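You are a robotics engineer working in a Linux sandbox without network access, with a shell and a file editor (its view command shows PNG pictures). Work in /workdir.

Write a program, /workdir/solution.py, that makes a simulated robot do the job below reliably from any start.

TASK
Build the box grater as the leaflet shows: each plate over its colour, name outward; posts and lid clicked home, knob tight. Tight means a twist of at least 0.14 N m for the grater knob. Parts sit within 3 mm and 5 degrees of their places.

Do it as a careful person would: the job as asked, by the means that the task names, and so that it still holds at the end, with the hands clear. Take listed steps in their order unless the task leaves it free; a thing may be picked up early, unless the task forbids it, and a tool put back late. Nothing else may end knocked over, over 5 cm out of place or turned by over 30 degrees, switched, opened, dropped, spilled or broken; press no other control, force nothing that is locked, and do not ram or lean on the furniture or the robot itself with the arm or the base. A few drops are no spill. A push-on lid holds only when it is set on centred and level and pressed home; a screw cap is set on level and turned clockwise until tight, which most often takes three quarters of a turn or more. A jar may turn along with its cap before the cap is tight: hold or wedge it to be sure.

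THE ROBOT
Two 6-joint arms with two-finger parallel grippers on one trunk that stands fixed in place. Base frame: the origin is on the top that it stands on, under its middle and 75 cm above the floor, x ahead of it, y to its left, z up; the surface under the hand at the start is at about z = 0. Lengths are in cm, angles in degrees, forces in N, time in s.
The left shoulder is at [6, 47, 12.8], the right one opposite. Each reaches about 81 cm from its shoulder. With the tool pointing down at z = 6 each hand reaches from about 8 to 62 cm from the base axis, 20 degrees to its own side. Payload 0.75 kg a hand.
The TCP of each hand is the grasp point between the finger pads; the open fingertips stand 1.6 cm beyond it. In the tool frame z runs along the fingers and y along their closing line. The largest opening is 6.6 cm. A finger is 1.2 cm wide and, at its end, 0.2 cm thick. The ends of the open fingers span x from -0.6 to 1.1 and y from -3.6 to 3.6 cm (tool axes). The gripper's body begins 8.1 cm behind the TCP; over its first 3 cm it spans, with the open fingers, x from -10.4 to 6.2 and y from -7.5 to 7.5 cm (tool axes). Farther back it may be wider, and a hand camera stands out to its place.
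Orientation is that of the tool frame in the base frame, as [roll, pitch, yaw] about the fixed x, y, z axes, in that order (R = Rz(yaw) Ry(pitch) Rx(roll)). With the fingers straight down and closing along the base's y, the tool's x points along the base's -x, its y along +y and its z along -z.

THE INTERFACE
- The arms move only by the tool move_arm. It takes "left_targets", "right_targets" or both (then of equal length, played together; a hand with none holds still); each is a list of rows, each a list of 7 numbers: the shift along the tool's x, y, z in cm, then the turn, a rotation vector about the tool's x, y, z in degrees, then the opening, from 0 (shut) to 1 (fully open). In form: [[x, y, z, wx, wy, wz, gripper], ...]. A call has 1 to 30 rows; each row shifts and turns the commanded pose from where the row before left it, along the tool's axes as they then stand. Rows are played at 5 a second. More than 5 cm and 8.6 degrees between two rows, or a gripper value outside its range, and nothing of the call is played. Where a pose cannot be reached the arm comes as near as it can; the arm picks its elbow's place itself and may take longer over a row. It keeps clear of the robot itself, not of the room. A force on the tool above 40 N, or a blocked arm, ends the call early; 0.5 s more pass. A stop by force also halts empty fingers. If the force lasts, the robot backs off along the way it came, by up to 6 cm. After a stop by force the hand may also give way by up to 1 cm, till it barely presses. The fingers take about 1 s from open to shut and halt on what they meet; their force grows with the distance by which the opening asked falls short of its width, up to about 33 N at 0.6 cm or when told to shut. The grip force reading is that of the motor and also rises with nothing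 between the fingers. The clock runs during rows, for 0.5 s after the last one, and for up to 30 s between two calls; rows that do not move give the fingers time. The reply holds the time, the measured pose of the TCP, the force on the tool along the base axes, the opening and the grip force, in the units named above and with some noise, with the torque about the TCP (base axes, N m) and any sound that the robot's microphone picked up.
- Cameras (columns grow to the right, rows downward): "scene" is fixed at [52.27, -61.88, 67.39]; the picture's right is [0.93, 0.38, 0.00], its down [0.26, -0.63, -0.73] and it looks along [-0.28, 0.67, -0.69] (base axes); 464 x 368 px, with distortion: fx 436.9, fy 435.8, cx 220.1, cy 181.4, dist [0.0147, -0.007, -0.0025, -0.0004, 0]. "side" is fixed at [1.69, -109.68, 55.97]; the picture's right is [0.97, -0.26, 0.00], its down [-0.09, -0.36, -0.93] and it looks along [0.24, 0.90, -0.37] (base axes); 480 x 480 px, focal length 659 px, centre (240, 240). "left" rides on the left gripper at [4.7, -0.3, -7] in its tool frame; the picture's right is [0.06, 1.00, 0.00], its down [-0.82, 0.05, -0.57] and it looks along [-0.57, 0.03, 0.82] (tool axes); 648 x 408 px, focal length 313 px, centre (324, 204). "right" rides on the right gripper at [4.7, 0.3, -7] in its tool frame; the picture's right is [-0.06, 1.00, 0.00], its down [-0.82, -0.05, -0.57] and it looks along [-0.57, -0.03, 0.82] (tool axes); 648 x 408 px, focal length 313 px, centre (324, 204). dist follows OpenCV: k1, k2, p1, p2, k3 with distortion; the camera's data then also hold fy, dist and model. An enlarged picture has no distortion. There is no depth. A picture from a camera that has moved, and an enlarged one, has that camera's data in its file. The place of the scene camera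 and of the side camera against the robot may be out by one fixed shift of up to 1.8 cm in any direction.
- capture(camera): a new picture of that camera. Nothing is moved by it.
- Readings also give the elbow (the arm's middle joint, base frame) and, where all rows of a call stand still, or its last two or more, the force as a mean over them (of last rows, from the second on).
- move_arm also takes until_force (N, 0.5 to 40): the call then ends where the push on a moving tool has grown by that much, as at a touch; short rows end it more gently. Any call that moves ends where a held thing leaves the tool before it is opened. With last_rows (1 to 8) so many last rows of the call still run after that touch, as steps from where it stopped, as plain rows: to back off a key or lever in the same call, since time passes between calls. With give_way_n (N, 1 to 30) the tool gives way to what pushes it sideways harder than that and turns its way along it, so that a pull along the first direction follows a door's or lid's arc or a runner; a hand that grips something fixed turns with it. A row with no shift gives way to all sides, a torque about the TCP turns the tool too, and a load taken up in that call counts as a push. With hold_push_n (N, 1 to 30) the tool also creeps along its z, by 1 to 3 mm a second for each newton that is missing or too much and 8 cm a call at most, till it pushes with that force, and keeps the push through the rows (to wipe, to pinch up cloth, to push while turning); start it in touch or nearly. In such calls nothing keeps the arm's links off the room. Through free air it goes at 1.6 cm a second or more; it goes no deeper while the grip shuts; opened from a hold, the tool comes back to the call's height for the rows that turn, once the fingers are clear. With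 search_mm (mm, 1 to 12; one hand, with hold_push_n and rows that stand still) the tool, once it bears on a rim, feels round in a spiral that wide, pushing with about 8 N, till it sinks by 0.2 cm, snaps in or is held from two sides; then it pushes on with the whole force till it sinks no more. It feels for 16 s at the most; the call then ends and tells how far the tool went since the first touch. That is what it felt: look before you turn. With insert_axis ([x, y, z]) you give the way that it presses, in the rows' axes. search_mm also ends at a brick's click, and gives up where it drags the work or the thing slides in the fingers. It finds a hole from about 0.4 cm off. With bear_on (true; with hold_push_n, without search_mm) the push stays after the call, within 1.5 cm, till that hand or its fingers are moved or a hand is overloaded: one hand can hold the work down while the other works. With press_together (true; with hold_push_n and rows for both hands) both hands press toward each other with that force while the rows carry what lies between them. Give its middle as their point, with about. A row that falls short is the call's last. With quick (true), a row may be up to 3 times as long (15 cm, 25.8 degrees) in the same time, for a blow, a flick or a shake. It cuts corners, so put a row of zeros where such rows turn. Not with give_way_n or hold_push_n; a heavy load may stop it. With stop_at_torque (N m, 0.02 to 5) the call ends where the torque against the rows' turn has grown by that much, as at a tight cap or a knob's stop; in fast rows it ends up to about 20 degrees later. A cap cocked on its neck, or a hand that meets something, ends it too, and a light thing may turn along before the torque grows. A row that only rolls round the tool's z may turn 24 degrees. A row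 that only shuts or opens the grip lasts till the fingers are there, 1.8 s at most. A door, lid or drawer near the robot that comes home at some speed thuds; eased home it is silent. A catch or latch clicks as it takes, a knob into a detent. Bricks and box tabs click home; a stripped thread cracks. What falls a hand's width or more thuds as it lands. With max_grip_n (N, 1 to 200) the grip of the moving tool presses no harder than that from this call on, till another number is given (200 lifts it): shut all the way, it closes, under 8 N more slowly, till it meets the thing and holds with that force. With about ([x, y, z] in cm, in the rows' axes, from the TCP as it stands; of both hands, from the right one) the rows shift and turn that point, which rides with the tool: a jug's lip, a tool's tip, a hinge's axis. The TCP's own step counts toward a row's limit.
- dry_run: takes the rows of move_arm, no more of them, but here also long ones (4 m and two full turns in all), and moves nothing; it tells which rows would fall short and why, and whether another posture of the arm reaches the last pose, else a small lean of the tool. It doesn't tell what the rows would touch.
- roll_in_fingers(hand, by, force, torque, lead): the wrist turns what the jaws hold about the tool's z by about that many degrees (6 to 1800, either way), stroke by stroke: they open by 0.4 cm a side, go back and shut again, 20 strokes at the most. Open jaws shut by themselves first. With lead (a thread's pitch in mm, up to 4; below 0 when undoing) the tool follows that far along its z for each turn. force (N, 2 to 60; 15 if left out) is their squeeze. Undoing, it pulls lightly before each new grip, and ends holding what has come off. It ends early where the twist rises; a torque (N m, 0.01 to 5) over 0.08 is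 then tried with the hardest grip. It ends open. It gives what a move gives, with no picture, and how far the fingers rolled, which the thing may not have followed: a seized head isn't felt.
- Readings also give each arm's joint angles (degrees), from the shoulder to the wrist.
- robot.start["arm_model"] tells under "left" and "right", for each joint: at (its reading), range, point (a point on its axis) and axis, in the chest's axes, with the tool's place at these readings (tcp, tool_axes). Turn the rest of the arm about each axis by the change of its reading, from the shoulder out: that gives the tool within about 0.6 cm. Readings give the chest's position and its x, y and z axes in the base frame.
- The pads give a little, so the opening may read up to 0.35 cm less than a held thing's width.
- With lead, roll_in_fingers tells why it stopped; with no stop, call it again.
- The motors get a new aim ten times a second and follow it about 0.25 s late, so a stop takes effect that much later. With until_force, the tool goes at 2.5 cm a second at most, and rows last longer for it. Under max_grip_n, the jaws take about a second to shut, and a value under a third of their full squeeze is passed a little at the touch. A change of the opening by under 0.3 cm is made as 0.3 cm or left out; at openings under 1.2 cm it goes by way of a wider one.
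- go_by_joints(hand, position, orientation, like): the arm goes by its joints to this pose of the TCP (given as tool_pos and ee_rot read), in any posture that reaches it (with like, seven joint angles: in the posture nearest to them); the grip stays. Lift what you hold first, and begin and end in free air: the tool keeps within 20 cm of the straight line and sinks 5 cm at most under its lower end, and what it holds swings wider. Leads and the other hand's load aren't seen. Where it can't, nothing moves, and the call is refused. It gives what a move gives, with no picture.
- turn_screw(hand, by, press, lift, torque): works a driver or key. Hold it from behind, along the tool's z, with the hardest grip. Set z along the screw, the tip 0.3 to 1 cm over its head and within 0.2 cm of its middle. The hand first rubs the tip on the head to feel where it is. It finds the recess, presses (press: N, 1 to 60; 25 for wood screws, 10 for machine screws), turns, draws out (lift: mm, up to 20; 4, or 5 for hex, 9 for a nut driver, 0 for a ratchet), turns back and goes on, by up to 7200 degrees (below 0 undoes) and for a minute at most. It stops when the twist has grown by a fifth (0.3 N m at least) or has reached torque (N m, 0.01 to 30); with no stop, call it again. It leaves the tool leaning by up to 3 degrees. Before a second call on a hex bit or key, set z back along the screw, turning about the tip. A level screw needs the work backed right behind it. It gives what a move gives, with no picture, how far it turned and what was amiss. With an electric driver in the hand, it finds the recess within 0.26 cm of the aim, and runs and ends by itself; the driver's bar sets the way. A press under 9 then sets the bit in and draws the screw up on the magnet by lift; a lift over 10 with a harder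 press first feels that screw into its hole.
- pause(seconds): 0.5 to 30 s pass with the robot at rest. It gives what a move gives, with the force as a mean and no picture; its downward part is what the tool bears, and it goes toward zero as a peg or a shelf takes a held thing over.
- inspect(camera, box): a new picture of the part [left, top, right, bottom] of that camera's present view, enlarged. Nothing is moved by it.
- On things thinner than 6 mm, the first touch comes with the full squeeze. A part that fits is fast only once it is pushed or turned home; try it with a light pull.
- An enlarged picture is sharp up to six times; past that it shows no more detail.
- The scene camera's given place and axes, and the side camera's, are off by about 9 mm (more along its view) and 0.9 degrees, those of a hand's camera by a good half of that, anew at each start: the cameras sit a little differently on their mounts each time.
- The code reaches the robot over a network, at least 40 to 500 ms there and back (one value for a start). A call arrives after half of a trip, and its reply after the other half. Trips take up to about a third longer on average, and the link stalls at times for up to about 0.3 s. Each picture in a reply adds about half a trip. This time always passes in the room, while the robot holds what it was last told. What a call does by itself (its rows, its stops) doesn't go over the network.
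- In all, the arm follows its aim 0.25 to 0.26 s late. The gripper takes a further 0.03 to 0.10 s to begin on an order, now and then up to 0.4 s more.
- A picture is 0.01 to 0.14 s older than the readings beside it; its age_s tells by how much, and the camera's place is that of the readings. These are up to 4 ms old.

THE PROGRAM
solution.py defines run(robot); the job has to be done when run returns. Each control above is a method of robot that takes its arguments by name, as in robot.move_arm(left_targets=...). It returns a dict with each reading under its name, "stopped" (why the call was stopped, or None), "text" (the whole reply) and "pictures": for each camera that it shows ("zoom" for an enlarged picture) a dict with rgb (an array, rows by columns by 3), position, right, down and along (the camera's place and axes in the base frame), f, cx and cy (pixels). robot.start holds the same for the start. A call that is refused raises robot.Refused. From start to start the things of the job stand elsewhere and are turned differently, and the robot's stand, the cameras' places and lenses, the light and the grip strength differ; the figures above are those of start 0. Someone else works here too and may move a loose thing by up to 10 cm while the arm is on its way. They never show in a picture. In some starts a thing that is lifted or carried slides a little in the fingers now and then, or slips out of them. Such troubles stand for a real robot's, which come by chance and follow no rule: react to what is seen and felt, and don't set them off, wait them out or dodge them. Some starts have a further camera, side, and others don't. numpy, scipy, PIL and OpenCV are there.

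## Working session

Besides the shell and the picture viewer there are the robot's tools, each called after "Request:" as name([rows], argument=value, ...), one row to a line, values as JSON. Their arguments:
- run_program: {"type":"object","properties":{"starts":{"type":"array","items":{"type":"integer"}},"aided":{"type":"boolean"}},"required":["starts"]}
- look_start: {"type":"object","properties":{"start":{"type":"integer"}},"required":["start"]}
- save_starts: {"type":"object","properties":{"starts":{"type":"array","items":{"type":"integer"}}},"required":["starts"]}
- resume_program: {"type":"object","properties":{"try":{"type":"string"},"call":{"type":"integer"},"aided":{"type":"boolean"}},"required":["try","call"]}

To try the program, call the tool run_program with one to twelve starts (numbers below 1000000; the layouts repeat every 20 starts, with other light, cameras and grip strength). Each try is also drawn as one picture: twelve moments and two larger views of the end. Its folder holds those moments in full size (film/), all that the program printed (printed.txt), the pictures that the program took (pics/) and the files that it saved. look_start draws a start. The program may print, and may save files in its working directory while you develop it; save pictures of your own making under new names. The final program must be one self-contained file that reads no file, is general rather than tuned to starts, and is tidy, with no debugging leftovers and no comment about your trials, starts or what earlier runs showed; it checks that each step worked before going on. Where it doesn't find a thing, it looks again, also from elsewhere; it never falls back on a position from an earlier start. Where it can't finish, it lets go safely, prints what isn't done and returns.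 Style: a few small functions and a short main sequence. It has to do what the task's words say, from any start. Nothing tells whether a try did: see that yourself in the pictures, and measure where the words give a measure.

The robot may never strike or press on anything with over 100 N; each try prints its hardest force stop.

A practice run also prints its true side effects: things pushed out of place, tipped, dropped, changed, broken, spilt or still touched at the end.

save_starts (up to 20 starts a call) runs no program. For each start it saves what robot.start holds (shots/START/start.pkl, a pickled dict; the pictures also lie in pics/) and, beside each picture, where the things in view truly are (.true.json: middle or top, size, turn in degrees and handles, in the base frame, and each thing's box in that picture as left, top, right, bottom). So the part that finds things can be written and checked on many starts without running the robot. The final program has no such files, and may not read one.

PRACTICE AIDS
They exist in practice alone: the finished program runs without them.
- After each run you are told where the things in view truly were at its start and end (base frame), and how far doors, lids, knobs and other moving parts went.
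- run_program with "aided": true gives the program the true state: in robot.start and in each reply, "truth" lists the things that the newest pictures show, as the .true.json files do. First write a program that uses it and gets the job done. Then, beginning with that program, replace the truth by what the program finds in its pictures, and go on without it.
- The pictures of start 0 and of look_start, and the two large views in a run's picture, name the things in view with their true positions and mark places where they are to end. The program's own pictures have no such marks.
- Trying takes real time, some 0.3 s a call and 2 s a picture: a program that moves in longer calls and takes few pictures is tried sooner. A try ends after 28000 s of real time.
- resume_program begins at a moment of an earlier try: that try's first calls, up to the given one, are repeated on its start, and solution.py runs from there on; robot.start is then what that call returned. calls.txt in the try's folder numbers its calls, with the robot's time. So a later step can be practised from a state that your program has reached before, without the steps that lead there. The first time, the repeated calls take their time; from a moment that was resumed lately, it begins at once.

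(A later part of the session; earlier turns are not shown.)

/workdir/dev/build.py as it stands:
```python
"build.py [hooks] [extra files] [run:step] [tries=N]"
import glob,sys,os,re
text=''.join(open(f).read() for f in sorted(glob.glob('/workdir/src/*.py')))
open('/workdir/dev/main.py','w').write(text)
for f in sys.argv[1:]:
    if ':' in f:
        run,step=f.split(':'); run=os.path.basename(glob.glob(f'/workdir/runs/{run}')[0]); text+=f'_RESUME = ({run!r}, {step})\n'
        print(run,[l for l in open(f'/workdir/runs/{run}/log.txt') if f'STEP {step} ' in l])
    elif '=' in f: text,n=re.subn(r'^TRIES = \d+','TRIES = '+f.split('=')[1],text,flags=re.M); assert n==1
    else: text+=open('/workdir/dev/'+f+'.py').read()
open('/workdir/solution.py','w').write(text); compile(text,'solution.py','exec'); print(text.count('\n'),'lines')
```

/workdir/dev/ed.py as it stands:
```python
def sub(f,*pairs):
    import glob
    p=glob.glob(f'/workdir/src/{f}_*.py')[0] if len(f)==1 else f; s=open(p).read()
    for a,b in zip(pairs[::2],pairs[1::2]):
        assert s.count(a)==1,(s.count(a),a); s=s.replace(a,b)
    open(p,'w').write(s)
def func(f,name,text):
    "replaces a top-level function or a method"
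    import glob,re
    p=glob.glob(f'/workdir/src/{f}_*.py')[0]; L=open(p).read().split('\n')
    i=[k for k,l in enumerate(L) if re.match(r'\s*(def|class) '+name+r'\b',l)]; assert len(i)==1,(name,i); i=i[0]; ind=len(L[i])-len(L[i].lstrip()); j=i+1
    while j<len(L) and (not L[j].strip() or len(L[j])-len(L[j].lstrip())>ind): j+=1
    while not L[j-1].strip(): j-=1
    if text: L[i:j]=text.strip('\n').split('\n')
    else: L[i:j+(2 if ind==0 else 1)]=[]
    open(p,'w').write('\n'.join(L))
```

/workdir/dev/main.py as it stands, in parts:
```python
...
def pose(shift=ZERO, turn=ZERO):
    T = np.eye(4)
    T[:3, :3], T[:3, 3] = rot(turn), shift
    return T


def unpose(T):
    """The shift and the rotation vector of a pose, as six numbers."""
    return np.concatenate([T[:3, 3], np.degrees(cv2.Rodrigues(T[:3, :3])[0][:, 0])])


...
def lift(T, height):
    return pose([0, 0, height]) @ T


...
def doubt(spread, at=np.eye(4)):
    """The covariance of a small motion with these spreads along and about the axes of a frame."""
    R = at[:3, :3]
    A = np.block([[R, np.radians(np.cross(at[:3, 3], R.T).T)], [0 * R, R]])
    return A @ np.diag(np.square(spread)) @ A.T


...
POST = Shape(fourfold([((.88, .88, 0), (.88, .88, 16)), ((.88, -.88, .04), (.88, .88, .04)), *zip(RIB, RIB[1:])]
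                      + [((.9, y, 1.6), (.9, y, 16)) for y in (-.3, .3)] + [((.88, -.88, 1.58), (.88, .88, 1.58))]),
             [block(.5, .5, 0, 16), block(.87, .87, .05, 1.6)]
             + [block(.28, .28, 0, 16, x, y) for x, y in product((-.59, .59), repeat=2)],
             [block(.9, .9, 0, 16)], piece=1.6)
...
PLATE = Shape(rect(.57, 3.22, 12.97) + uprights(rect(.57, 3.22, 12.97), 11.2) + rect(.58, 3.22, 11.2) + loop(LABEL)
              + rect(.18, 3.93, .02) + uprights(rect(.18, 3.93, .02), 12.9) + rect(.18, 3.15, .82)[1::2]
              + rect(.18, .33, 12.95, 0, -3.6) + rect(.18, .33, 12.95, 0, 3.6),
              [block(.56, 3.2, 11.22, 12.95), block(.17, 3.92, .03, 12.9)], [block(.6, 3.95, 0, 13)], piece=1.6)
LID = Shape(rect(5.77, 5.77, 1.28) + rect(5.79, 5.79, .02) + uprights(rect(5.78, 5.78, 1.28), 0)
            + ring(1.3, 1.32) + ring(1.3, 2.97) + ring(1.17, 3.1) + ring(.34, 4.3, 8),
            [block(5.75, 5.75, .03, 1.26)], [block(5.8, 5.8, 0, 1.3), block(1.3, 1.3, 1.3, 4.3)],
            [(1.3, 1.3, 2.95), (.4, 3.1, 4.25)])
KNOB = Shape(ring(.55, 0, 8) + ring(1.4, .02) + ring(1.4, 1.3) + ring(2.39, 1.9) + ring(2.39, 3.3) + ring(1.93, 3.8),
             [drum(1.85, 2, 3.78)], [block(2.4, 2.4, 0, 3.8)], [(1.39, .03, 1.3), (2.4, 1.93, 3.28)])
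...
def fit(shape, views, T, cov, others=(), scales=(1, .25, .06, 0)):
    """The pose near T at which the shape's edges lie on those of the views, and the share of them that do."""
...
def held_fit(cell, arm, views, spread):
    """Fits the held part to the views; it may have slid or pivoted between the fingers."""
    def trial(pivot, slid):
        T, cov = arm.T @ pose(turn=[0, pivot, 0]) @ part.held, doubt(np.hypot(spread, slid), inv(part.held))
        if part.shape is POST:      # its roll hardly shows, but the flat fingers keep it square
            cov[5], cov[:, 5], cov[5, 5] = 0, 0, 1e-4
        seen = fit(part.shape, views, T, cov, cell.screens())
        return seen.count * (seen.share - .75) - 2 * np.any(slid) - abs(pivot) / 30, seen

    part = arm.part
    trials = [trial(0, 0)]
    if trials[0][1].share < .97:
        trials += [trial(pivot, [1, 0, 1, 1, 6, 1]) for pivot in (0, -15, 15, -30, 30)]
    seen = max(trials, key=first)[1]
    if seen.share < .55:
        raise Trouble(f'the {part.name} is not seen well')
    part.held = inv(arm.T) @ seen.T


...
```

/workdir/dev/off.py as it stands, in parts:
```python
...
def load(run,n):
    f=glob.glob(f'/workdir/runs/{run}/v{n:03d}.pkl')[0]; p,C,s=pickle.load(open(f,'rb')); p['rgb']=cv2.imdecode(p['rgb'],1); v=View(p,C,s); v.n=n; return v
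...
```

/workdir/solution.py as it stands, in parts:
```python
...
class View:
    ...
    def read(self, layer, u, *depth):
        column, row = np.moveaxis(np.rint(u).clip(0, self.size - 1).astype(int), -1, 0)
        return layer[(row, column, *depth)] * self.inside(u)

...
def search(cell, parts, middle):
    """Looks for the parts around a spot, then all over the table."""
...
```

```bash
cd /workdir/runs; awk '/^\[(9[0-9]|1[0-4][0-9]) /' 065_start222/log.txt | cut -c1-150 | head -75
```

```text
[92 250s]   fit watch grater [32] [-0.05 -0.04 -0.03  0.06 -0.08 -0.34] 0.99 126 at [26.41 -6.97 -0.03]
[94 255s]   fit watch grater [33] [-0.04 -0.   -0.05  0.02 -0.09 -0.29] 1.0 56 at [26.42 -6.93 -0.05]
[94 255s]   fit align post [32, 33] [-0.03 -0.17  0.08 -1.53  0.2   0.  ] 0.97 166 at [ 30.94 -11.56   3.84]
[94 255s]   fit align post [32, 33] [-0.03 -0.17  0.09 -1.56  0.21  0.  ] 0.98 166 at [ 30.94 -11.57   3.85]
[94 255s]   fit align post [32, 33] [-0.03  1.28  0.22 13.46  0.2   0.  ] 0.97 166 at [ 30.94 -11.57   3.84]
[94 255s]   fit align post [32, 33] [ -0.03  -1.6    0.33 -16.53   0.2    0.  ] 0.97 166 at [ 30.94 -11.56   3.84]
[94 255s]   fit align post [32, 33] [ 0.2   1.37 -0.62 -0.5  -0.93  0.  ] 0.62 87 at [ 31.17 -13.34   3.3 ]
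[94 255s]   fit align post [32, 33] [ -0.19  -0.94   0.05 -18.7    0.6    0.01] 0.58 156 at [30.77 -9.41  4.08]
[94 255s]   held [-0.07 -0.01 -0.03  0.12 -1.53 -0.16]
[97 267s]   guide -3.0 [ 0.04 -0.24  0.35]
[98 269s]   guide -10.0 [ 0.05 -0.24  0.44]
[99 271s]    ! ['heard: snap']
[99 271s]   guide -16.0 [ 0.01 -0.14  0.19]
[103 277s]   fit confirm post [34] [ 0.15  0.16 -0.03  0.99 -0.1  -1.05] 1.0 42 at [ 31.04 -11.48   1.46]
[103 277s] STEP 6 install post
[103 277s]  take post left z [-0.   -0.64 -0.77] x [ 0.    0.77 -0.64]
[106 287s]   fit confirm post [35] [-0.12 -0.06 -0.03 -0.44  0.02 -4.02] 1.0 55 at [38.35 12.    0.77]
[109 294s]   gap 1.7 grip 27.3
[112 303s]   fit measure post [36] [-0.01 -0.04  0.    0.39 -0.29  0.  ] 1.0 24 at [22.09 -2.41  5.79]
[112 303s]   held [-0.08 -0.05  0.06 -0.22  0.39  0.19]
[115 310s]   fit watch grater [37] [ 0.15 -0.09 -0.    0.14 -0.07  0.25] 1.0 85 at [26.56 -7.06 -0.  ]
[117 315s]   fit watch grater [38] [ 0.12 -0.09 -0.01 -0.12 -0.05  0.28] 1.0 68 at [26.53 -7.06 -0.01]
[117 315s]   fit align post [37, 38] [ 0.13  0.12 -0.03 -0.28  0.12  0.  ] 0.96 167 at [22.   -2.19  3.83]
[117 315s]   fit align post [37, 38] [ 0.13  0.11 -0.03 -0.28  0.1   0.  ] 0.96 167 at [22.   -2.19  3.84]
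[117 315s]   fit align post [37, 38] [ 0.13  2.32  0.26 14.7   0.12  0.01] 0.97 166 at [22.   -2.19  3.83]
[117 315s]   fit align post [37, 38] [  0.15  -1.73   1.49 -15.14   0.01  -0.  ] 0.89 167 at [22.02 -2.17  5.12]
[117 315s]   fit align post [37, 38] [ 0.03  2.57  0.67 10.49  0.4   0.01] 0.67 126 at [21.88 -3.98  4.34]
[117 315s]   fit align post [37, 38] [  0.25  -4.15  -1.43 -27.28  -1.76   0.  ] 0.61 143 at [22.14 -0.9   1.65]
[117 315s]   held [ 0.14  0.14 -0.08  0.09 -0.28 -0.08]
[121 330s]   guide -3.0 [ 0.04 -0.42  1.02]
[121 330s] TROUBLE install post Trouble('the post does not go in')
[123 332s]   fit measure post [39] [-0.11 -0.05 -0.    0.77 -0.03  0.  ] 1.0 24 at [22.   -2.93  4.6 ]
[123 332s]   held [-0.12 -0.11  0.11 -0.03  0.77  0.02]
[126 340s]   fit watch grater [40] [-0.   -0.01 -0.01  0.13 -0.05 -0.01] 0.97 87 at [26.56 -7.07 -0.01]
[128 345s]   fit watch grater [41] [-0.03 -0.03 -0.02 -0.12 -0.04  0.01] 0.97 75 at [26.53 -7.09 -0.02]
[128 345s]   fit align post [40, 41] [ 0.23  0.37  0.13  1.69 -0.06  0.  ] 0.95 167 at [21.96 -1.98  3.88]
[128 345s]   fit align post [40, 41] [ 0.23  0.37  0.13  1.72 -0.08  0.  ] 0.95 167 at [21.96 -1.98  3.88]
[128 345s]   fit align post [40, 41] [ 0.23  2.53  0.49 16.69 -0.07  0.  ] 0.95 167 at [21.96 -1.98  3.88]
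[128 345s]   fit align post [40, 41] [  0.25  -1.51   1.69 -13.34  -0.14   0.01] 0.83 163 at [21.99 -2.04  5.26]
[128 345s]   fit align post [40, 41] [-0.28  0.95  0.7  -2.58  1.29 -0.  ] 0.57 101 at [21.45 -5.43  5.06]
[128 345s]   fit align post [40, 41] [  0.45  -3.96   1.73 -27.7    0.35   0.  ] 0.79 179 at [22.18 -2.37  4.35]
[128 345s]   held [ 0.    0.22 -0.17 -0.05  1.69  0.03]
[131 358s]   guide -3.0 [ 0.17 -0.28  0.61]
[131 358s] TROUBLE install post Trouble('the post does not go in')
[133 360s]   fit measure post [42] [-0.2  -0.13 -0.01  0.09  0.07  0.  ] 1.0 24 at [22.13 -3.01  4.27]
[133 360s]   held [-0.1  -0.19  0.1   0.05  0.09 -0.05]
[136 369s]   fit watch grater [43] [ 0.04 -0.01  0.02  0.19 -0.04 -0.18] 1.0 31 at [26.6  -7.08  0.02]
[138 375s]   fit watch grater [44] [-0.   -0.01 -0.01 -0.06 -0.07 -0.07] 0.99 71 at [26.56 -7.08 -0.01]
[138 375s]   fit align post [43, 44] [0.12 0.23 0.02 0.75 0.2  0.  ] 0.96 170 at [22.05 -2.31  3.95]
[138 375s]   fit align post [43, 44] [0.12 0.23 0.02 0.75 0.2  0.  ] 0.96 170 at [22.05 -2.31  3.95]
[138 375s]   fit align post [43, 44] [ 0.12  2.4   0.33 15.75  0.19 -0.  ] 0.96 170 at [22.05 -2.31  3.95]
[138 375s]   fit align post [43, 44] [  0.12  -1.94   0.27 -14.24   0.2    0.  ] 0.96 170 at [22.05 -2.31  3.95]
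[138 375s]   fit align post [43, 44] [ 0.11  2.91  0.58  6.62 -0.92 -0.01] 0.61 107 at [22.03 -3.92  4.17]
[138 375s]   fit align post [43, 44] [-0.2  -1.93 -1.85  2.39  0.36 -0.  ] 0.6 186 at [21.73  0.94  2.44]
[138 375s]   held [ 0.08  0.15 -0.1   0.15  0.75 -0.14]
[141 388s]   guide -3.0 [ 0.05 -0.06 -0.15]
[142 390s]   guide -10.0 [ 0.05 -0.16  0.33]
[143 392s]    ! ['heard: snap']
[143 392s]   guide -16.0 [ 0.05 -0.17  0.21]
[147 398s]   fit confirm post [45] [-0.17  0.33 -0.13  1.08 -0.02 -2.83] 0.98 48 at [22.01 -2.4   1.38]
[147 398s] STEP 7 install post
[147 398s]  take post left z [-0.   -0.82 -0.57] x [ 0.    0.57 -0.82]
```

```bash
cd /workdir/runs; sed -n 134,146p 065_start213/calls.txt | cut -c1-260; cat /workdir/dev/hooks.py | head -130
```

```text
134 296.5 s move_arm
135 297.6 s move_arm
136 299.8 s move_arm
137 304.8 s move_arm
138 304.8 s capture
139 306.6 s move_arm
140 311.2 s move_arm
141 311.3 s inspect
142 315.1 s move_arm
143 315.2 s inspect
144 319.6 s move_arm
145 321.4 s move_arm
146 323.0 s move_arm


# ================================================================ development hooks
import pickle as _pk, time as _tm, sys as _sys
np.set_printoptions(precision=2, suppress=True, linewidth=200)
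_log = open('log.txt', 'w'); _N = {'pic': 0, 'call': 0, 'step': 0, 't': 0}
def say(*a, loud=False):
    print(f"[{_N['call']} {_N['t']:.0f}s]", *a, file=_log, flush=True)
    if loud: print(f"[{_N['call']} {_N['t']:.0f}s]", *a, flush=True)
class _Robot:
    def __init__(s, r): s.r = r; s.start = r.start; s.Refused = r.Refused
    def __getattr__(s, name):
        if name.startswith('__'): raise AttributeError(name)
        def call(**k):
            out = getattr(s.r, name)(**k); _N['call'] += 1; _N['t'] = out.get('time', _N['t'])
            for a in ('left', 'right'): _N[a] = out.get(a + '_gripper_force', _N.get(a))
            x = [l[:260] for l in out['text'].split('\n') if not l.startswith(('left_', 'right_', 'chest', 'time', 'stops so', 'hardest press', 'head pan', 'left joints', 'right joints'))]
            if name in ('move_arm', 'go_by_joints') and (x or out['stopped']): say('   !', x)
            return out
        return call
_NAMES = {id(BASE): 'base', id(POST): 'post', id(PLATE): 'plate', id(LID): 'lid', id(KNOB): 'knob', id(POST_RACK): 'rack', id(LEAFLET): 'leaflet'}
def overlay(v, shape, T, others=()):
    im = np.ascontiguousarray(v.rgb[..., ::-1]); E = visible(shape, v, T, others)
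    for a, b in (v.pixel(apply(T, E)) * 16 if len(E) else []):
        cv2.line(im, tuple(a.astype(int)), tuple(b.astype(int)), (255, 0, 255), 1, cv2.LINE_AA, 4)
    return im
_fit, _snap, _find, _attempt, _run, _tap, _push, _take, _rec, _ls = fit, Arm.snap, find, attempt, run, tap, push, take, recover, least_squares
def snap(self, *a, **k):
    v = _snap(self, *a, **k); _N['pic'] += 1; v.n = _N['pic']
    _pk.dump(({'rgb': cv2.imencode('.png', v.rgb)[1], 'f': v.f, 'cx': v.centre[0] + .5, 'cy': v.centre[1] + .5}, v.C, v.screens), open(f'v{v.n:03d}.pkl', 'wb')); return v
Arm.snap = snap
def fit(shape, views, T, cov, others=(), **k):
    F = _fit(shape, views, T, cov, others, **k); who = _sys._getframe(1).f_code.co_name
    f = _sys._getframe(1)
    while f.f_code.co_name in ('match', 'held_fit', 'trial', '<listcomp>', '<genexpr>'): f = f.f_back
    who = f.f_code.co_name
    if who not in ('find', 'find_fallen'):
        name = _NAMES.get(id(shape), 'grater'); say('  fit', who, name, [v.n for v in views], unpose(inv(T) @ F.T), round(F.share, 2), F.count, 'at', F.T[:3, 3])
        for v in views if who not in ('measure', 'align') else (): cv2.imwrite(f'o{v.n:03d}_{who}_{name}.jpg', overlay(v, shape, F.T, others), [1, 88])
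    return F
def find(cell, part, view, spot, *a):
    t = _tm.process_time(); T = _find(cell, part, view, spot, *a)
    say('  find', part.name, view.n, spot, None if T is None else unpose(T), round(_tm.process_time() - t, 1)); return T
_ff = find_fallen
def find_fallen(cell, part, views, T, reach):
    t = _tm.process_time(); P, m = _ff(cell, part, views, T, reach)
    say('  fallen', part.name, [v.n for v in views], apply(T, part.middle), '->', apply(P, part.middle), 'z', P[:3, 2], round(m, 1), round(_tm.process_time() - t, 1))
    for v in views: cv2.imwrite(f'o{v.n:03d}_fallen.jpg', overlay(v, part.shape, P, cell.screens(part)), [1, 88])
    return P, m
def least_squares(*a, **k):
    r = _ls(*a, **k); say('cal', r.x, abs(r.fun[24:]).reshape(-1, 6).max(1)); return r
def push(arm, steps):
    _push(arm, steps); say('  push', unpose(inv(steps[-1][0]) @ arm.T @ arm.part.held), steps[-1][1][2], 'z', round((arm.T @ arm.part.held)[2, 3], 2))
def take(cell, arm, part, grasp):
    T = part.T @ grasp.T; say(' take', part.name, arm.side, 'z', T[:3, 2], 'x', T[:3, 0]); _take(cell, arm, part, grasp); say('  gap', arm.gap, 'grip', _N.get(arm.side))
_roll = Arm.roll
def roll(self, angle, pace, **how):
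    try: _roll(self, angle, pace, **how)
    finally: say('  roll', round(self.q[5]), self.twist, self.T[:3, 3])
Arm.roll = roll
def attempt(cell, step, *args):
    if step is press_again:
        if _RESUME and _N['step'] < _RESUME[1]: return
        return _attempt(cell, step)
    _N['step'] += 1; name = getattr(args[0], 'name', '') if args else ''
    if _RESUME and _N['step'] < _RESUME[1]: return _RESULTS.get(_N['step'])
    say('STEP', _N['step'], step.__name__, name); _save(cell)
    def wrapped(cell, *args):
        robots = [a.robot for a in cell.arms]
        try: return step(cell, *args)
        except Exception as e:
            say('TROUBLE', step.__name__, name, repr(e)[:160], loud=True); raise
    _RESULTS[_N['step']] = _attempt(cell, wrapped, *args); return _RESULTS[_N['step']]
_RESUME, _RESULTS = None, {}
_mod = _sys.modules['sol'] = type(_sys)('sol')
for _c in (Arm, Cell, Part, Shape, Grasp, Fit): _c.__module__ = 'sol'; setattr(_mod, _c.__name__, _c)
def _save(cell):
    r = cell.left.robot
    for a in cell.arms: a.robot = None
    _pk.dump((cell.__dict__, _RESULTS, dict(_N)), open(f"s{_N['step']:02d}.pkl", 'wb'))
    for a in cell.arms: a.robot = r
_init = Cell.__init__
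def _cell(self, robot):
    if not _RESUME: return _init(self, robot)
    self.__dict__, res, n = _pk.load(open(f'/workdir/runs/{_RESUME[0]}/s{_RESUME[1]:02d}.pkl', 'rb')); _RESULTS.update(res); _N.update(n, step=0)
    self.__dict__.setdefault('sounds', set()); self.__dict__.setdefault('tops', []); self.__dict__.setdefault('leaflet', new_leaflet())
    for a in self.arms: a.robot = robot; a.sounds = self.sounds
    for p in self.parts[1:]:
        new = new_plate(p.name.split()[0]) if 'plate' in p.name else new_post() if p.name == 'post' else new_lid() if p.name == 'lid' else new_knob()
        p.__dict__ = dict(new.__dict__, T=p.T, last=p.last, held=p.held)
Cell.__init__ = _cell
_name = name_forward
def name_forward(view, T):
    side = np.sign(apply(inv(T), view.C[:3, 3])[0])
    say('  name', side, [np.median(view.read(view.hsv[1], view.pixel(apply(T, lattice([.6 * side], ys, [11.6, 12, 12.4]))))).round(2) for ys in (np.arange(-2, 2.1, .2), [-2.9, -2.7, 2.7, 2.9])])
    return _name(view, T)
_hover = hover
def hover(cell, arm, T):
    say('  poke', arm.side, apply(T, FINGERTIP), 'z', T[:3, 2]); _hover(cell, arm, T)
_guide = Arm.guide
def guide(self, steps, tip=ZERO):
    try: _guide(self, steps, tip)
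    finally:
        if _sys._getframe(1).f_code.co_name in ('press', 'enter_post', 'tighten', 'shove'): say('  guide', steps[-1][1][2], apply(self.T, tip) - apply(steps[-1][0], tip))
Arm.guide = guide
def recover(cell):
    try: _rec(cell)
    except Exception as e:
        say('TROUBLE in recover', repr(e)[:160], loud=True); raise
_hf = held_fit
def held_fit(cell, arm, views, spread):
    before = arm.part.held
    _pk.dump(([(v.n, v.C) for v in views], arm.T, before, spread, cell.screens(), arm.part.name), open(f'h{views[0].n:03d}.pkl', 'wb'))
    try: _hf(cell, arm, views, spread)
    finally:
        say('  held', unpose(arm.part.held @ inv(before)))
        for v in views: cv2.imwrite(f'o{v.n:03d}_held.jpg', overlay(v, arm.part.shape, arm.T @ arm.part.held, cell.screens()), [1, 88])
def run(robot):
    t = _tm.time()
    try: _run(_Robot(robot))
    finally: say('END real', round(_tm.time() - t), 'cpu', round(_tm.process_time()), loud=True)
```

```bash
cd /workdir/dev; python3 off.py 2 065_start213:41 42 44 45
```

```text
(no output)
```

View /workdir/dev/m1.png

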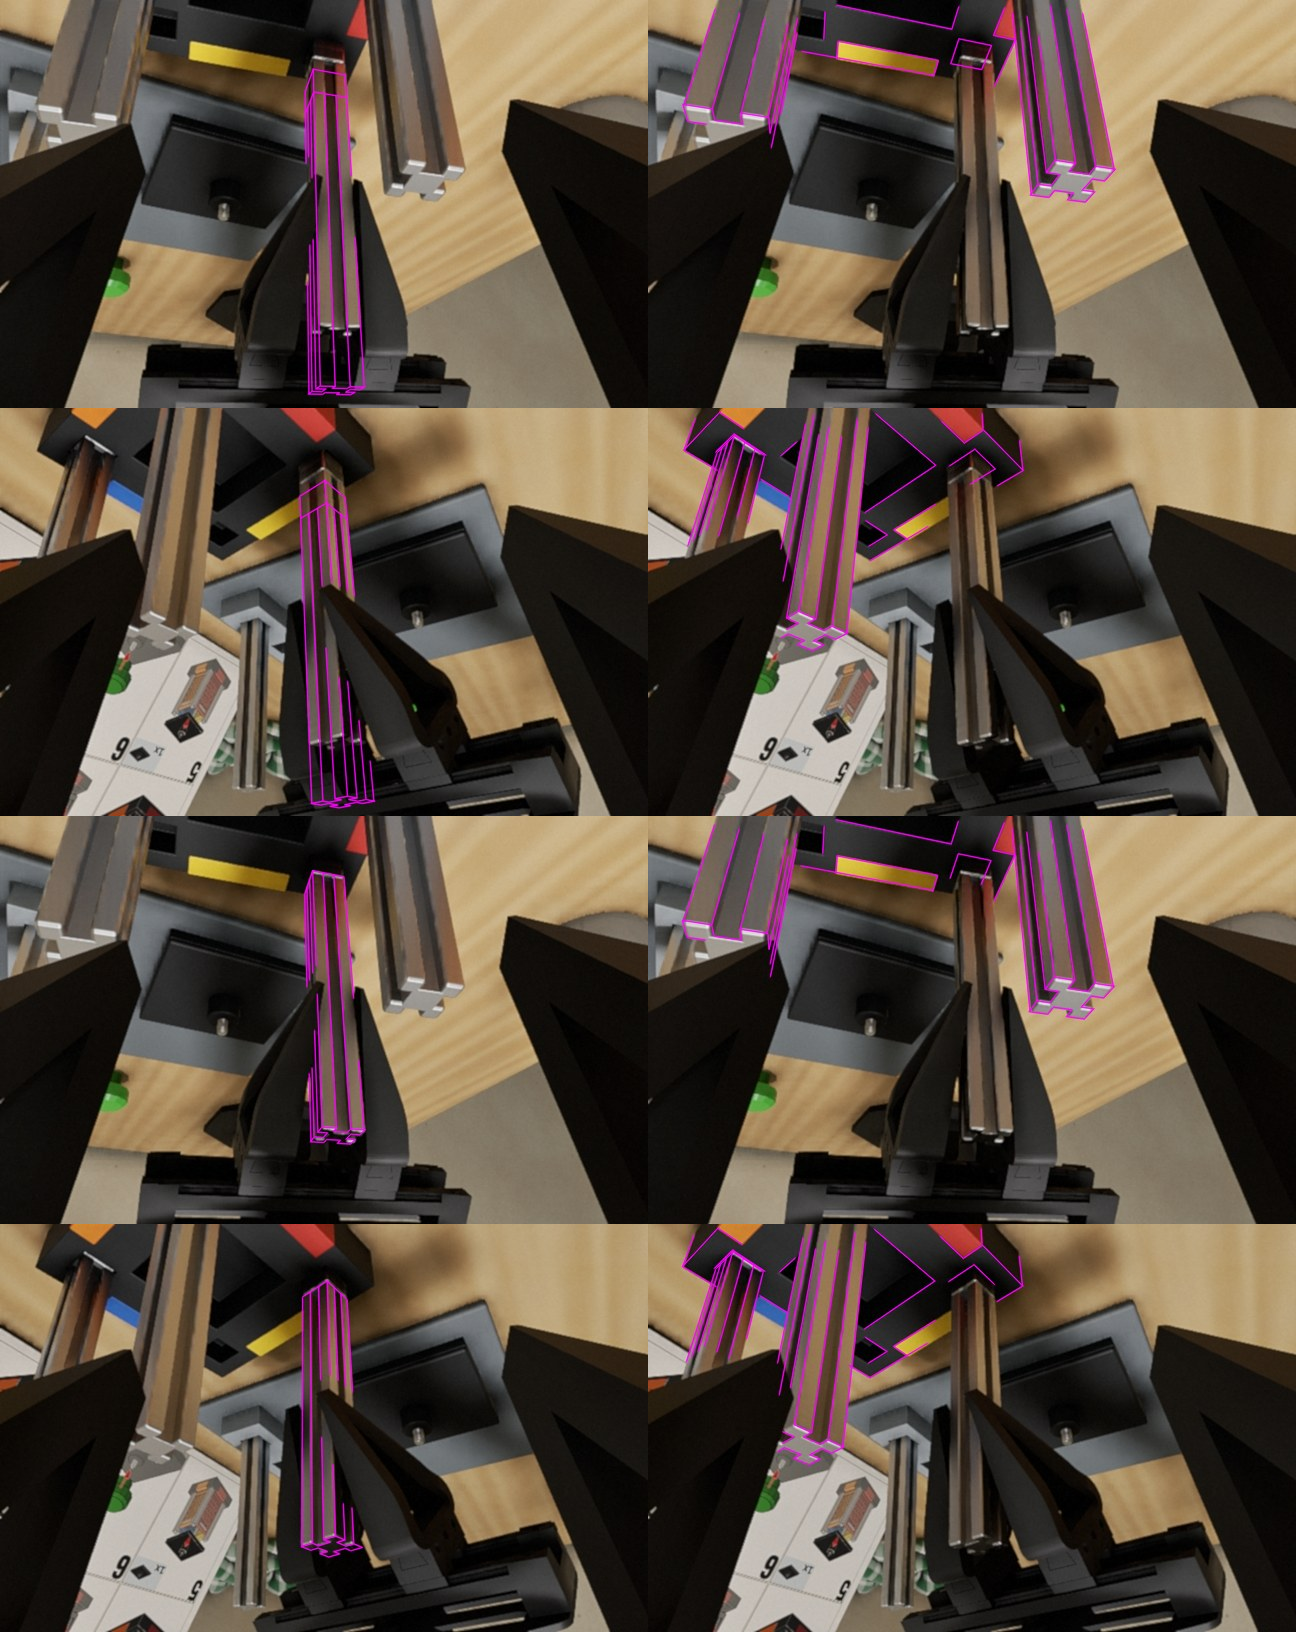

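```bash
cd /workdir/dev; cat t36.py; cat > t38.py <<'E'
from off import *
from multiprocessing import Pool
SH={'post':POST,'lid':LID,'knob':KNOB}
def job(f):
    run=f.split('/')[3]
    vs,AT,held,spread,screens,name=pickle.load(open(f,'rb'))
    shape=SH.get(name,PLATE)
    views=[]
    for n,C in vs:
        v=load(run,n); v.C=C; views.append(v)
    def trial(pivot,sag,slid):
        T, cov = lift(AT @ pose(turn=[0, pivot, 0]) @ held,-sag), doubt(np.hypot(spread, slid), inv(held))
        if shape is POST: cov[5], cov[:, 5], cov[5, 5] = 0, 0, 1e-4
        seen = fit(shape, views, T, cov, screens)
        return seen.count * (seen.share - .75) - 2 * np.any(slid) - abs(pivot) / 30 - sag/3, seen
    t=[trial(0,0,0)]
    if t[0][1].share>=.97: return None
    S=[1,0,1,1,6,1]
    t+=[trial(p,0,S) for p in (0,-15,15,-30,30)]
    old=max(t,key=first)
    new=max([trial(0,s,S) for s in (1.3,2.6)],key=first)
    if new[0]>old[0]:
        d=unpose(inv(old[1].T)@new[1].T)
        if norm(d[:3])>.25: return f"{run} {name} {[n for n,_ in vs]} old {old[0]:.1f} {old[1].share:.2f} {old[1].count} new {new[0]:.1f} {new[1].share:.2f} {new[1].count} {d}"
    return ''
fs=sorted(glob.glob('/workdir/runs/06[345]_*/h*.pkl'))
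with Pool(8) as p: R=p.map(job,fs,4)
print(len(R),sum(r is not None for r in R))
for r in R:
    if r: print(r)
E
nproc; time python3 t38.py
```

```text
from off import *
import re
out=[]
for f in sorted(glob.glob('/workdir/runs/06[34]_start*/h*.pkl')):
    vs,AT,held,spread,screens,name=pickle.load(open(f,'rb'))
    if name!='post' or len(vs)<2: continue
    run=f.split('/')[3]; views=[]
    for n,C in vs:
        v=load(run,n); v.C=C; views.append(v)
    L=open(f'/workdir/runs/{run}/log.txt').read(); i=L.index(f'fit align post [{vs[0][0]}, '); x=np.array(L[i:].split('held [')[1].split(']')[0].split(),float)
    old=AT@pose(x[:3],x[3:])@held
    part=new_post(); part.held=held; arm=types.SimpleNamespace(T=AT,part=part); cell=types.SimpleNamespace(screens=lambda:screens)
    held_fit(cell,arm,views,spread); d=unpose(inv(old)@AT@part.held); out.append(d)
    if norm(d[:3])>.08 or abs(d[5])>2: print(run,vs[0][0],d)
print(len(out),np.percentile(np.abs(out),[50,90],0))
2
780 294
064_start147 post [25] old 1.5 1.00 16 new 2.3 1.00 19 [ 0.02 -0.83 -1.45 -6.29 -0.06 -0.11]
065_start213 post [41, 42] old 7.2 0.80 161 new 18.6 0.89 154 [-0.02 -0.07 -2.47 -0.36  0.09  0.  ]
real	3m10.372s
user	6m8.582s
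sys	0m7.067s
```

```bash
cd /workdir/runs; grep -n -A22 "fit measure post \[25\]" 064_start147/log.txt | cut -c1-150 | head -34
```

```text
59:[62 147s]   fit measure post [25] [ 0.04  0.64 -0.07 -1.15  0.6  -0.04] 0.81 26 at [ 26.97 -10.99   5.76]
60:[62 147s]   fit measure post [25] [ 0.02  0.36  0.02 -8.18  0.62 -0.09] 0.91 22 at [ 26.96 -11.27   5.85]
61:[62 147s]   fit measure post [25] [ 0.03  1.51  0.04  3.48  0.56 -0.14] 0.91 22 at [ 26.96 -11.57   5.67]
62:[62 147s]   fit measure post [25] [  0.03  -0.92   0.07 -21.34   0.44  -0.2 ] 0.96 26 at [ 26.96 -11.12   5.85]
63:[62 147s]   fit measure post [25] [ 0.07  2.5   0.37 13.39  0.01 -0.09] 0.91 22 at [ 27.   -12.01   5.64]
64:[62 147s]   fit measure post [25] [ 0.15  1.06  0.85  1.67 -0.58 -0.5 ] 0.67 33 at [27.09 -8.42  7.83]
65-[62 147s]   held [ 0.72  0.08 -0.84  0.43 -6.33 -0.28]
66-[65 153s]   fit watch base [26] [-0.05  0.05  0.    0.14  0.    0.09] 0.94 50 at [31.4  -7.05  0.  ]
67-[67 158s]   fit watch base [27] [ 0.05  0.1  -0.01  0.04  0.02 -0.13] 0.95 61 at [31.5  -7.01 -0.01]
68-[67 158s]   fit align post [26, 27] [-0.09  0.24 -0.69  2.01  0.24  0.54] 0.86 133 at [ 27.02 -11.9    4.55]
69-[67 158s]   fit align post [26, 27] [-0.09  0.24 -0.7   1.99  0.21  0.93] 0.84 134 at [ 27.02 -11.9    4.54]
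70-[67 158s]   fit align post [26, 27] [-0.12  2.24 -1.62 17.1   0.27  0.89] 0.97 146 at [ 27.02 -11.86   2.99]
71-[67 158s]   fit align post [26, 27] [ -0.09  -1.36  -0.84 -12.96   0.31   0.86] 0.86 134 at [ 27.01 -11.89   4.54]
72-[67 158s]   fit align post [26, 27] [ 0.16  1.45 -0.7   1.74 -0.07  1.08] 0.66 61 at [ 27.29 -14.07   4.13]
73-[67 158s]   fit align post [26, 27] [ -0.28  -2.43  -0.76 -23.12   1.96   0.09] 0.66 146 at [ 26.82 -11.33   4.62]
74-[67 158s]   held [ 1.68 -0.08  1.56 -0.28  2.11 -0.74]
75-[71 170s]   guide -3.0 [ 0.12  0.   -0.3 ]
76-[72 172s]   guide -10.0 [ 0.1  -0.18  0.19]
77-[73 173s]   guide -16.0 [-0.03  0.1  -0.13]
78-[74 175s]    ! ['heard: snap']
79-[74 175s]   guide -21.0 [-0.07  0.23 -1.73]
80-[78 180s]   fit confirm post [28] [ 0.13 -0.04  0.12 -0.41 -0.55 -1.11] 0.93 41 at [ 26.96 -11.36  -0.31]
81-[78 180s] STEP 5 install post
82-[78 180s]  take post left z [-0.   -0.82 -0.57] x [ 0.    0.57 -0.82]
83-[81 187s]   fit confirm post [29] [ 0.    0.13  0.27  1.38  0.1  -0.37] 0.98 51 at [43.58 17.07  1.07]
84-[84 192s]   gap 1.7 grip 25.9
85-[87 200s]   fit measure post [30] [ 0.13 -0.02 -0.21 -0.65  0.06 -0.12] 1.0 32 at [ 36.01 -11.49   5.58]
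86-[87 200s]   held [ 0.2   0.14  0.09  0.14 -0.65  0.02]
```

```bash
cd /workdir/dev; cat > e68.py <<'E'
from ed import *
sub('f','''    def trial(pivot, slid):
        T, cov = arm.T @ pose(turn=[0, pivot, 0]) @ part.held, doubt(np.hypot(spread, slid), inv(part.held))
''','''    def trial(pivot, sag, slid):
        T = lift(arm.T @ pose(turn=[0, pivot, 0]) @ part.held, -sag)
        cov = doubt(np.hypot(spread, slid), inv(part.held))
''','''- 2 * np.any(slid) - abs(pivot) / 30, seen''','''- 2 * np.any(slid) - abs(pivot) / 30 - sag / 3, seen''',
'''    trials = [trial(0, 0)]
''','''    trials = [trial(0, 0, 0)]
''','''        trials += [trial(pivot, [1, 0, 1, 1, 6, 1]) for pivot in (0, -15, 15, -30, 30)]
''','''        slips = [(pivot, 0) for pivot in (0, -15, 15, -30, 30)] + [(0, sag) for sag in (1.3, 2.6)]
        trials += [trial(*slip, [1, 0, 1, 1, 6, 1]) for slip in slips]
''')
E
python3 e68.py; cd ..; python3 dev/build.py; cat src/a_geometry.py src/c_vision.py
```

```text
1503 lines
"""Builds the box grater in the leaflet's order: posts, plates, lid, knob.

The hand cameras find each part by matching a model of its edges. One hand carries the part
while the other looks at it over its place; it is then eased in, pressed home and checked.
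Lengths are in cm, angles in degrees, forces in N; poses are 4 x 4 matrices.
"""
import re
from collections import namedtuple
from contextlib import suppress
from itertools import product, takewhile
from operator import itemgetter

import cv2
import numpy as np
from numpy.linalg import inv, norm
from scipy.optimize import least_squares
from scipy.spatial import ConvexHull
from scipy.spatial.transform import Rotation


class Trouble(Exception):
    """A step did not go as meant."""


# ---------------------------------------------------------------- geometry

ZERO = np.zeros(3)
DOWN = np.array([0, 0, -1.0])
first = itemgetter(0)


def rot(turn):
    return cv2.Rodrigues(np.radians(np.asarray(turn, float)))[0]


def pose(shift=ZERO, turn=ZERO):
    T = np.eye(4)
    T[:3, :3], T[:3, 3] = rot(turn), shift
    return T


def unpose(T):
    """The shift and the rotation vector of a pose, as six numbers."""
    return np.concatenate([T[:3, 3], np.degrees(cv2.Rodrigues(T[:3, :3])[0][:, 0])])


def spin(angle, shift=ZERO):
    return pose(shift, [0, 0, angle])


def lift(T, height):
    return pose([0, 0, height]) @ T


def back(T, distance):
    return T @ pose([0, 0, -distance])


def flat(T):
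    """The pose set level on the table."""
    return spin(np.degrees(np.arctan2(T[1, 0] - T[0, 1], T[0, 0] + T[1, 1])), [*T[:2, 3], 0])


def hand(point, azimuth, tilt):
    """A tool pose at a point: fingers down, the hand leaning by tilt toward its camera's azimuth."""
    return spin(azimuth, point) @ pose(turn=[0, tilt, 0]) @ np.diag([1, -1, -1, 1])


def apply(T, points):
    return np.asarray(points, float) @ T[:3, :3].T + T[:3, 3]


def lattice(xs, ys, zs):
    return np.array(list(product(xs, ys, zs)), float)


def between(A, B, n):
    step = unpose(inv(A) @ B)
    return [A @ pose(step[:3] * f, step[3:] * f) for f in np.arange(1, n + 1) / n]


def doubt(spread, at=np.eye(4)):
    """The covariance of a small motion with these spreads along and about the axes of a frame."""
    R = at[:3, :3]
    A = np.block([[R, np.radians(np.cross(at[:3, 3], R.T).T)], [0 * R, R]])
    return A @ np.diag(np.square(spread)) @ A.T


# A solid is convex: an array of planes, all of them negative inside it.

def block(hx, hy, z0, z1, x=0, y=0):
    return np.array([[1, 0, 0, -x - hx], [-1, 0, 0, x - hx], [0, 1, 0, -y - hy],
                     [0, -1, 0, y - hy], [0, 0, 1, -z1], [0, 0, -1, z0]], float)


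def drum(radius, z0, z1):
    sides = [[np.cos(a), np.sin(a), 0, -.96 * radius] for a in np.arange(12) * np.pi / 6]
    return np.array(sides + [[0, 0, 1, -z1], [0, 0, -1, z0]])


def hull(points):
    return np.unique(ConvexHull(points).equations.round(6), axis=0)


def placed(solids, T):
    return [planes @ inv(T) for planes in solids]


def hidden(points, eye, solids, grow=-.01):
    """Which points a solid hides from the eye."""
    out = np.zeros(len(points), bool)
    for planes in solids:
        slope = (eye - points) @ planes[:, :3].T + 1e-9
        cut = (grow - points @ planes[:, :3].T - planes[:, 3]) / slope
        out |= np.where(slope < 0, cut, 0).max(1).clip(0) < np.where(slope > 0, cut, 1).min(1).clip(None, 1)
    return out


def room(balls, solids):
    """The least distance of balls (x, y, z, radius) from solids."""
    planes, starts = np.concatenate(solids), np.cumsum([0] + [len(s) for s in solids[:-1]])
    return (np.maximum.reduceat(balls[:, :3] @ planes[:, :3].T + planes[:, 3], starts, 1) - balls[:, 3:]).min()


def apart(a, b):
    """The least distance between two sets of balls."""
    return (norm(a[:, None, :3] - b[:, :3], axis=2) - a[:, None, 3] - b[:, 3]).min()


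def moved(balls, T):
    return np.column_stack([apply(T, balls[:, :3]), balls[:, 3]])


# ---------------------------------------------------------------- vision

# For each colour: its hue, the hue's shift in glare, its width, and the least saturation.
HUES = {'blue': (216, -6, 20, .45), 'yellow': (39, 15, 10, .57), 'red': (358, 3, 13, .45),
        'orange': (20, 15, 10, .62), 'green': (112, 0, 35, .15)}
Fit = namedtuple('Fit', 'T cov share count')


class View:
    """A picture with its camera's pose C and the solids of the hands that may be in it."""

    def __init__(self, picture, C, screens):
        self.rgb, self.f, self.C, self.screens = picture['rgb'], picture['f'], C, screens
        self.centre = np.array([picture['cx'], picture['cy']]) - .5
        self.size = np.array(self.rgb.shape[1::-1])
        self.even = np.sqrt(self.rgb.astype(np.float32) + 4)
        soft = cv2.GaussianBlur(self.rgb.astype(np.float32) / 255, (0, 0), 1)
        self.hsv = np.moveaxis(cv2.cvtColor(soft, cv2.COLOR_RGB2HSV), -1, 0)

    def pixel(self, points):
        x = (points - self.C[:3, 3]) @ self.C[:3, :3]
        return x[..., :2] / np.maximum(x[..., 2:], .5) * self.f + self.centre

    def inside(self, u):
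        return ((u > 2) & (u < self.size - 3)).all(-1)

    def read(self, layer, u, *depth):
        column, row = np.moveaxis(np.rint(u).clip(0, self.size - 1).astype(int), -1, 0)
        return layer[(row, column, *depth)] * self.inside(u)

    def colour(self, name):
        """For each pixel, from 0 to 1, how well it has that colour."""
        H, S, V = self.hsv
        if name == 'any':
            return np.full_like(V, .5)
        if name == 'dark':
            return np.clip(1.8 - 3 * V, 0, 1)
        if name == 'grey':
            return np.clip(2 - 5 * S, 0, 1) * np.clip(6 * V - .3, 0, 1)
        (hue, shift, width, least), glare = HUES[name], np.clip(5 * V / V.max() - 3.7, 0, 1)
        return (np.exp(-(((H - hue - shift * glare + 180) % 360 - 180) / width) ** 4)
                * np.clip((S + .15 * glare - least) * 8 + .5, 0, 1) * np.clip(6.4 * V - .5, 0, 1))

    def lines(self):
        """For six directions, how much better than its surroundings each pixel lies on such an edge."""
        dy, dx = np.gradient(cv2.GaussianBlur(self.even, (0, 0), 1), axis=(0, 1))
        across = np.stack([norm(dy * np.cos(a) - dx * np.sin(a), axis=2) for a in np.arange(6) * np.pi / 6], -1)
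        edge = np.maximum(across - np.roll(across, 3, 2), 0).astype(np.float32) ** 2
        near = cv2.GaussianBlur(cv2.dilate(edge / (edge + .06), np.ones((3, 3))), (0, 0), 1.2)
        return near - .6 * cv2.GaussianBlur(near, (0, 0), 12)

    def unscreened(self, others):
        """For each pixel, whether it shows none of the hands and none of the other solids."""
        u = lattice(range(4, self.size[0], 8), range(4, self.size[1], 8), [0])[:, :2]
        rays = apply(self.C, 80 * np.column_stack([(u - self.centre) / self.f, np.ones(len(u))]))
        free = ~hidden(rays, self.C[:3, 3], self.screens + others).reshape(-1, len(range(4, self.size[1], 8))).T
        return cv2.resize(free.astype(np.float32), tuple(self.size.tolist()))


def visible(shape, view, T, others=()):
    """The shape's pieces of edge that the view shows."""
    eye = apply(inv(T), view.C[:3, 3])
    edges = shape.outline(eye)
    u = view.pixel(apply(T, edges))
    edges = edges[view.inside(u).all(1) & (norm(u[:, 1] - u[:, 0], axis=1) > 3)]
    for f in (.15, .85):
        points = edges[:, 0] * f + edges[:, 1] * (1 - f)
        screened = hidden(apply(T, points), view.C[:3, 3], [*others, *view.screens])
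        edges = edges[~screened & ~hidden(points, eye, shape.solids)]
    return edges


def trace(shape, view, T, cov, others, keep=6):
    """For each visible piece of edge: how a motion shifts it, and offsets, strengths and noise of edges near it."""
    edges = visible(shape, view, T, others)
    if not len(edges):
        return np.zeros((0, 6)), np.zeros((0, keep)), np.zeros((0, keep)), np.zeros(0)
    middle = edges.mean(1)
    ray = middle - apply(inv(T), view.C[:3, 3])
    normal = np.cross(edges[:, 1] - edges[:, 0], ray)
    normal /= norm(normal, axis=1, keepdims=True)
    J, pixel = np.column_stack([normal, np.radians(np.cross(middle, normal))]), norm(ray, axis=1) / view.f
    reach = 3 * np.sqrt((J @ cov * J).sum(1)) + .08 + 2 * pixel
    step = max(.7 * pixel.mean(), reach.max() / 60)
    offsets = np.arange(-reach.max() - 4 * step, reach.max() + 4 * step, step)
    along = np.linspace(edges[:, 0], edges[:, 1], 11, axis=1)[:, 1:-1]
    u = view.pixel(apply(T, along[:, :, None] + offsets[:, None] * normal[:, None, None])).astype(np.float32)
    blur = max(.8, .8 * step / pixel.mean(), .015 / pixel.mean())
    strip = cv2.remap(cv2.GaussianBlur(view.even, (0, 0), blur), u.reshape(-1, len(offsets), 2), None,
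                      cv2.INTER_LINEAR, borderMode=cv2.BORDER_REPLICATE).reshape(len(edges), 9, -1, 3).mean(1)
    slope = norm(strip[:, 2:] - strip[:, :-2], axis=2) * blur * pixel.mean() / step
    a, b, c, offsets = slope[:, :-2], slope[:, 1:-1], slope[:, 2:], offsets[2:-2]
    strength = b ** 2 / (b ** 2 + .09) * np.sqrt(b / (b + .6)) * ((b > a) & (b >= c) & (abs(offsets) < reach[:, None]))
    peak = offsets + step * np.clip(.5 * (a - c) / np.minimum(a - 2 * b + c, -1e-6), -1, 1)
    best = np.argsort(-strength, 1)[:, :keep]
    return J, np.take_along_axis(peak, best, 1), np.take_along_axis(strength, best, 1), np.maximum(.03, .7 * pixel)


def fit(shape, views, T, cov, others=(), scales=(1, .25, .06, 0)):
    """The pose near T at which the shape's edges lie on those of the views, and the share of them that do."""
    rng, x, weight = np.random.default_rng(0), np.zeros(6), inv(cov)
    for scale in scales:
        here, search = T @ pose(x[:3], x[3:]), cov * scale ** 2
        J, peak, strength, noise = map(np.concatenate, zip(*[trace(shape, v, here, search, others) for v in views]))
        if len(J) < 8:
            return Fit(T, cov, 0, len(J))
        spread = np.sqrt((J @ search * J).sum(1))

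        def agree(moves, width):
            return strength * np.exp(-.5 * ((peak - (moves @ J.T)[..., None]) / width[:, None]) ** 2)

        def score(moves, width):
            return agree(moves, width).max(2).sum(1) - .25 * ((moves + x) @ weight * (moves + x)).sum(1)

        moves = np.vstack([np.zeros(6), rng.multivariate_normal(np.zeros(6), 1.3 * search, int(4000 * scale))])
        moves = moves[np.r_[0, np.argsort(-score(moves, np.hypot(noise, .15 * spread)))[:60]]]
        for blur in (.2, .15, .1, .07, .05, .03, .02, .01, 0, 0):
            width = np.hypot(noise, blur * spread)
            pull = agree(moves, 1.5 * width) ** 2
            pull /= (pull.sum(2, keepdims=True) + .02) * 2 * width[:, None] ** 2
            covs = inv((pull.sum(2)[:, None] * J.T) @ J + weight)
            moves = np.einsum('mjk,mk->mj', covs, (pull * peak).sum(2) @ J - weight @ x)
        best = score(moves, np.hypot(1.5 * noise, .05 * spread)).argmax()
        x = unpose(pose(x[:3], x[3:]) @ pose(moves[best, :3], moves[best, 3:]))
    share = (agree(moves[best], 1.5 * noise).max(1) > .2).mean()
    return Fit(T @ pose(x[:3], x[3:]), covs[best], share, len(J))


def tint(part, view, free, T):
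    """How well the free pixels have the part's colours where the pose puts them."""
    return np.mean([view.read(view.colour(name) * free, view.pixel(apply(T, points))).mean()
                    for points, name in part.marks])


def name_forward(view, T):
    """A plate's pose, turned so that its x axis leaves the face with the pale name label, and whether that is seen."""
    side = np.sign(apply(inv(T), view.C[:3, 3])[0])
    patches = [lattice([.6 * side], ys, [11.6, 12, 12.4]) for ys in (np.arange(-2, 2.1, .2), [-2.9, -2.7, 2.7, 2.9])]
    label, beside = (np.median(view.read(view.hsv[1], view.pixel(apply(T, patch)))) for patch in patches)
    named = label < .75 * beside
    return T @ spin(0 if named == (side > 0) else 180), named


def judge(part, view, free):
    """A function that scores many turns and shifts of the part at once, by its colours and some of the edges."""
    lines = view.lines() * free[..., None]
    layers = [(cv2.GaussianBlur(view.colour(name), (0, 0), 1.5) * free, points) for points, name in part.marks]

    def score(edges, count, R, shifts):
        def pixel(points):
            return view.pixel(points @ R.swapaxes(-1, -2) + shifts[:, None])

        a, b = map(pixel, edges[np.linspace(0, len(edges) - 1, count).astype(int)].swapaxes(0, 1))
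        direction = np.rint(np.arctan2(*(b - a).T[::-1]).T * 6 / np.pi).astype(int) % 6
        colours = [view.read(layer, pixel(points)).mean(1) for layer, points in layers]
        return 2 * view.read(lines, (a + b) / 2, direction).mean(1) + np.mean(colours, 0)
    return score


def distinct(part, poses, count):
    """The first poses that differ from each other."""
    probes, found = np.vstack([ZERO, 2 * part.middle]), []
    for T in poses:
        if len(found) < count and all(norm(apply(T, probes) - apply(other, probes)) > 2 for other in found):
            found.append(T)
    return found


def guesses(part, view, free, rests, spot, reach, count):
    """The likeliest poses of a part that rests in one of these ways around a spot."""
    shifts = lattice(*[np.arange(-reach, reach + .1, .5)] * 2, [0]) + [*spot[:2], 0]
    shifts[:, 0] = shifts[:, 0].clip(3, 56)
    score, scores = judge(part, view, free), []
    for rest in rests:
        eye = apply(inv(rest), view.C[:3, 3] - shifts.mean(0))
        edges = part.shape.outline(eye)
        edges = edges[~hidden(edges.mean(1), eye, part.shape.solids)]
        scores.append(score(edges, 60, rest[:3, :3], shifts + rest[:3, 3]))
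    best = zip(*np.unravel_index(np.argsort(-np.array(scores), None)[:3000], np.shape(scores)))
    return distinct(part, (pose(shifts[n]) @ rests[k] for k, n in best), count)


def tumbles(part, judges, spot, reach, count, draws=60000):
    """The likeliest poses of a part that may lean any way: many are drawn, and the best are varied again and again."""
    rng, edges = np.random.default_rng(0), part.shape.edges
    R = Rotation.random(draws, rng).as_matrix()
    heights = rng.uniform(0, 3.3, draws) - (R[:, 2] @ (edges[::4, 0] - part.middle).T).min(1)
    middles = np.c_[spot[:2] + rng.uniform(-reach, reach, (draws, 2)), heights]
    for size in (1, .7, .5, .3, .2, .1, 0):
        best = np.argsort(-sum(score(edges, 36, R, middles - R @ part.middle) for score in judges))[:1500]
        kinds = np.rint(np.c_[middles[best], R[best] @ part.middle] / 1.5)
        best = np.repeat(best[np.sort(np.unique(kinds, axis=0, return_index=True)[1])][:200], 25)
        change = rng.normal(0, size, (len(best), 6)) * (np.arange(len(best)) % 25 > 0)[:, None]
        R = Rotation.from_rotvec(.15 * change[:, 3:]).as_matrix() @ R[best]
        middles = middles[best] + .8 * change[:, :3]
    turns = Rotation.from_matrix(R[::25]).as_rotvec(degrees=True)
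    return distinct(part, (pose(m, turn) @ pose(-part.middle) for m, turn in zip(middles[::25], turns)), count)
```

```bash
cd /workdir; python3 - <<'E'
import ast,re,collections
src=open('solution.py').read(); t=ast.parse(src)
print('long',[i+1 for i,l in enumerate(src.split('\n')) if len(l)>120])
names=collections.Counter(re.findall(r'[A-Za-z_]\w*',src))
for n in ast.walk(t):
    if isinstance(n,(ast.FunctionDef,ast.ClassDef)) and names[n.name]<2: print('unused',n.name)
    if isinstance(n,(ast.Import,ast.ImportFrom)):
        for a in n.names:
            if names[(a.asname or a.name).split('.')[0]]<2: print('unused import',a.name)
    if isinstance(n,ast.Name) and isinstance(n.ctx,ast.Store) and names[n.id]<2: print('unused var',n.id)
    if isinstance(n,ast.Attribute) and isinstance(n.ctx,ast.Store) and names[n.attr]<2: print('unused attr',n.attr)
for f in [n for n in ast.walk(t) if isinstance(n,ast.FunctionDef)]:
    used={x.id for x in ast.walk(f) if isinstance(x,ast.Name) and isinstance(x.ctx,ast.Load)}
    st={x.id for x in ast.walk(f) if isinstance(x,ast.Name) and isinstance(x.ctx,ast.Store)}|{a.arg for a in f.args.args}
    u=st-used-{'_','self'}
    if u: print(f.name,u)
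print(max((n.end_lineno-n.lineno+1,n.name) for n in ast.walk(t) if isinstance(n,ast.FunctionDef)))
print([l for l in src.split('\n') if re.search(r'open\(|pickle|print\(|truth',l)])
E
```

```text
long []
unused run
enter_plate {'cell'}
enter_lid {'cell'}
enter_knob {'cell'}
(32, 'route')
["        print('The grater is built.')", "        print(f'Stopped: {trouble}. Not done:', ', '.join(part.name for part in cell.parts[1:]) or 'everything')"]
```

```bash
cd /workdir; cp solution.py dev/solution_clean_066.py; md5sum solution.py
```

```text
d0179c621b25767aea7bec76c7ca2d84  solution.py
```

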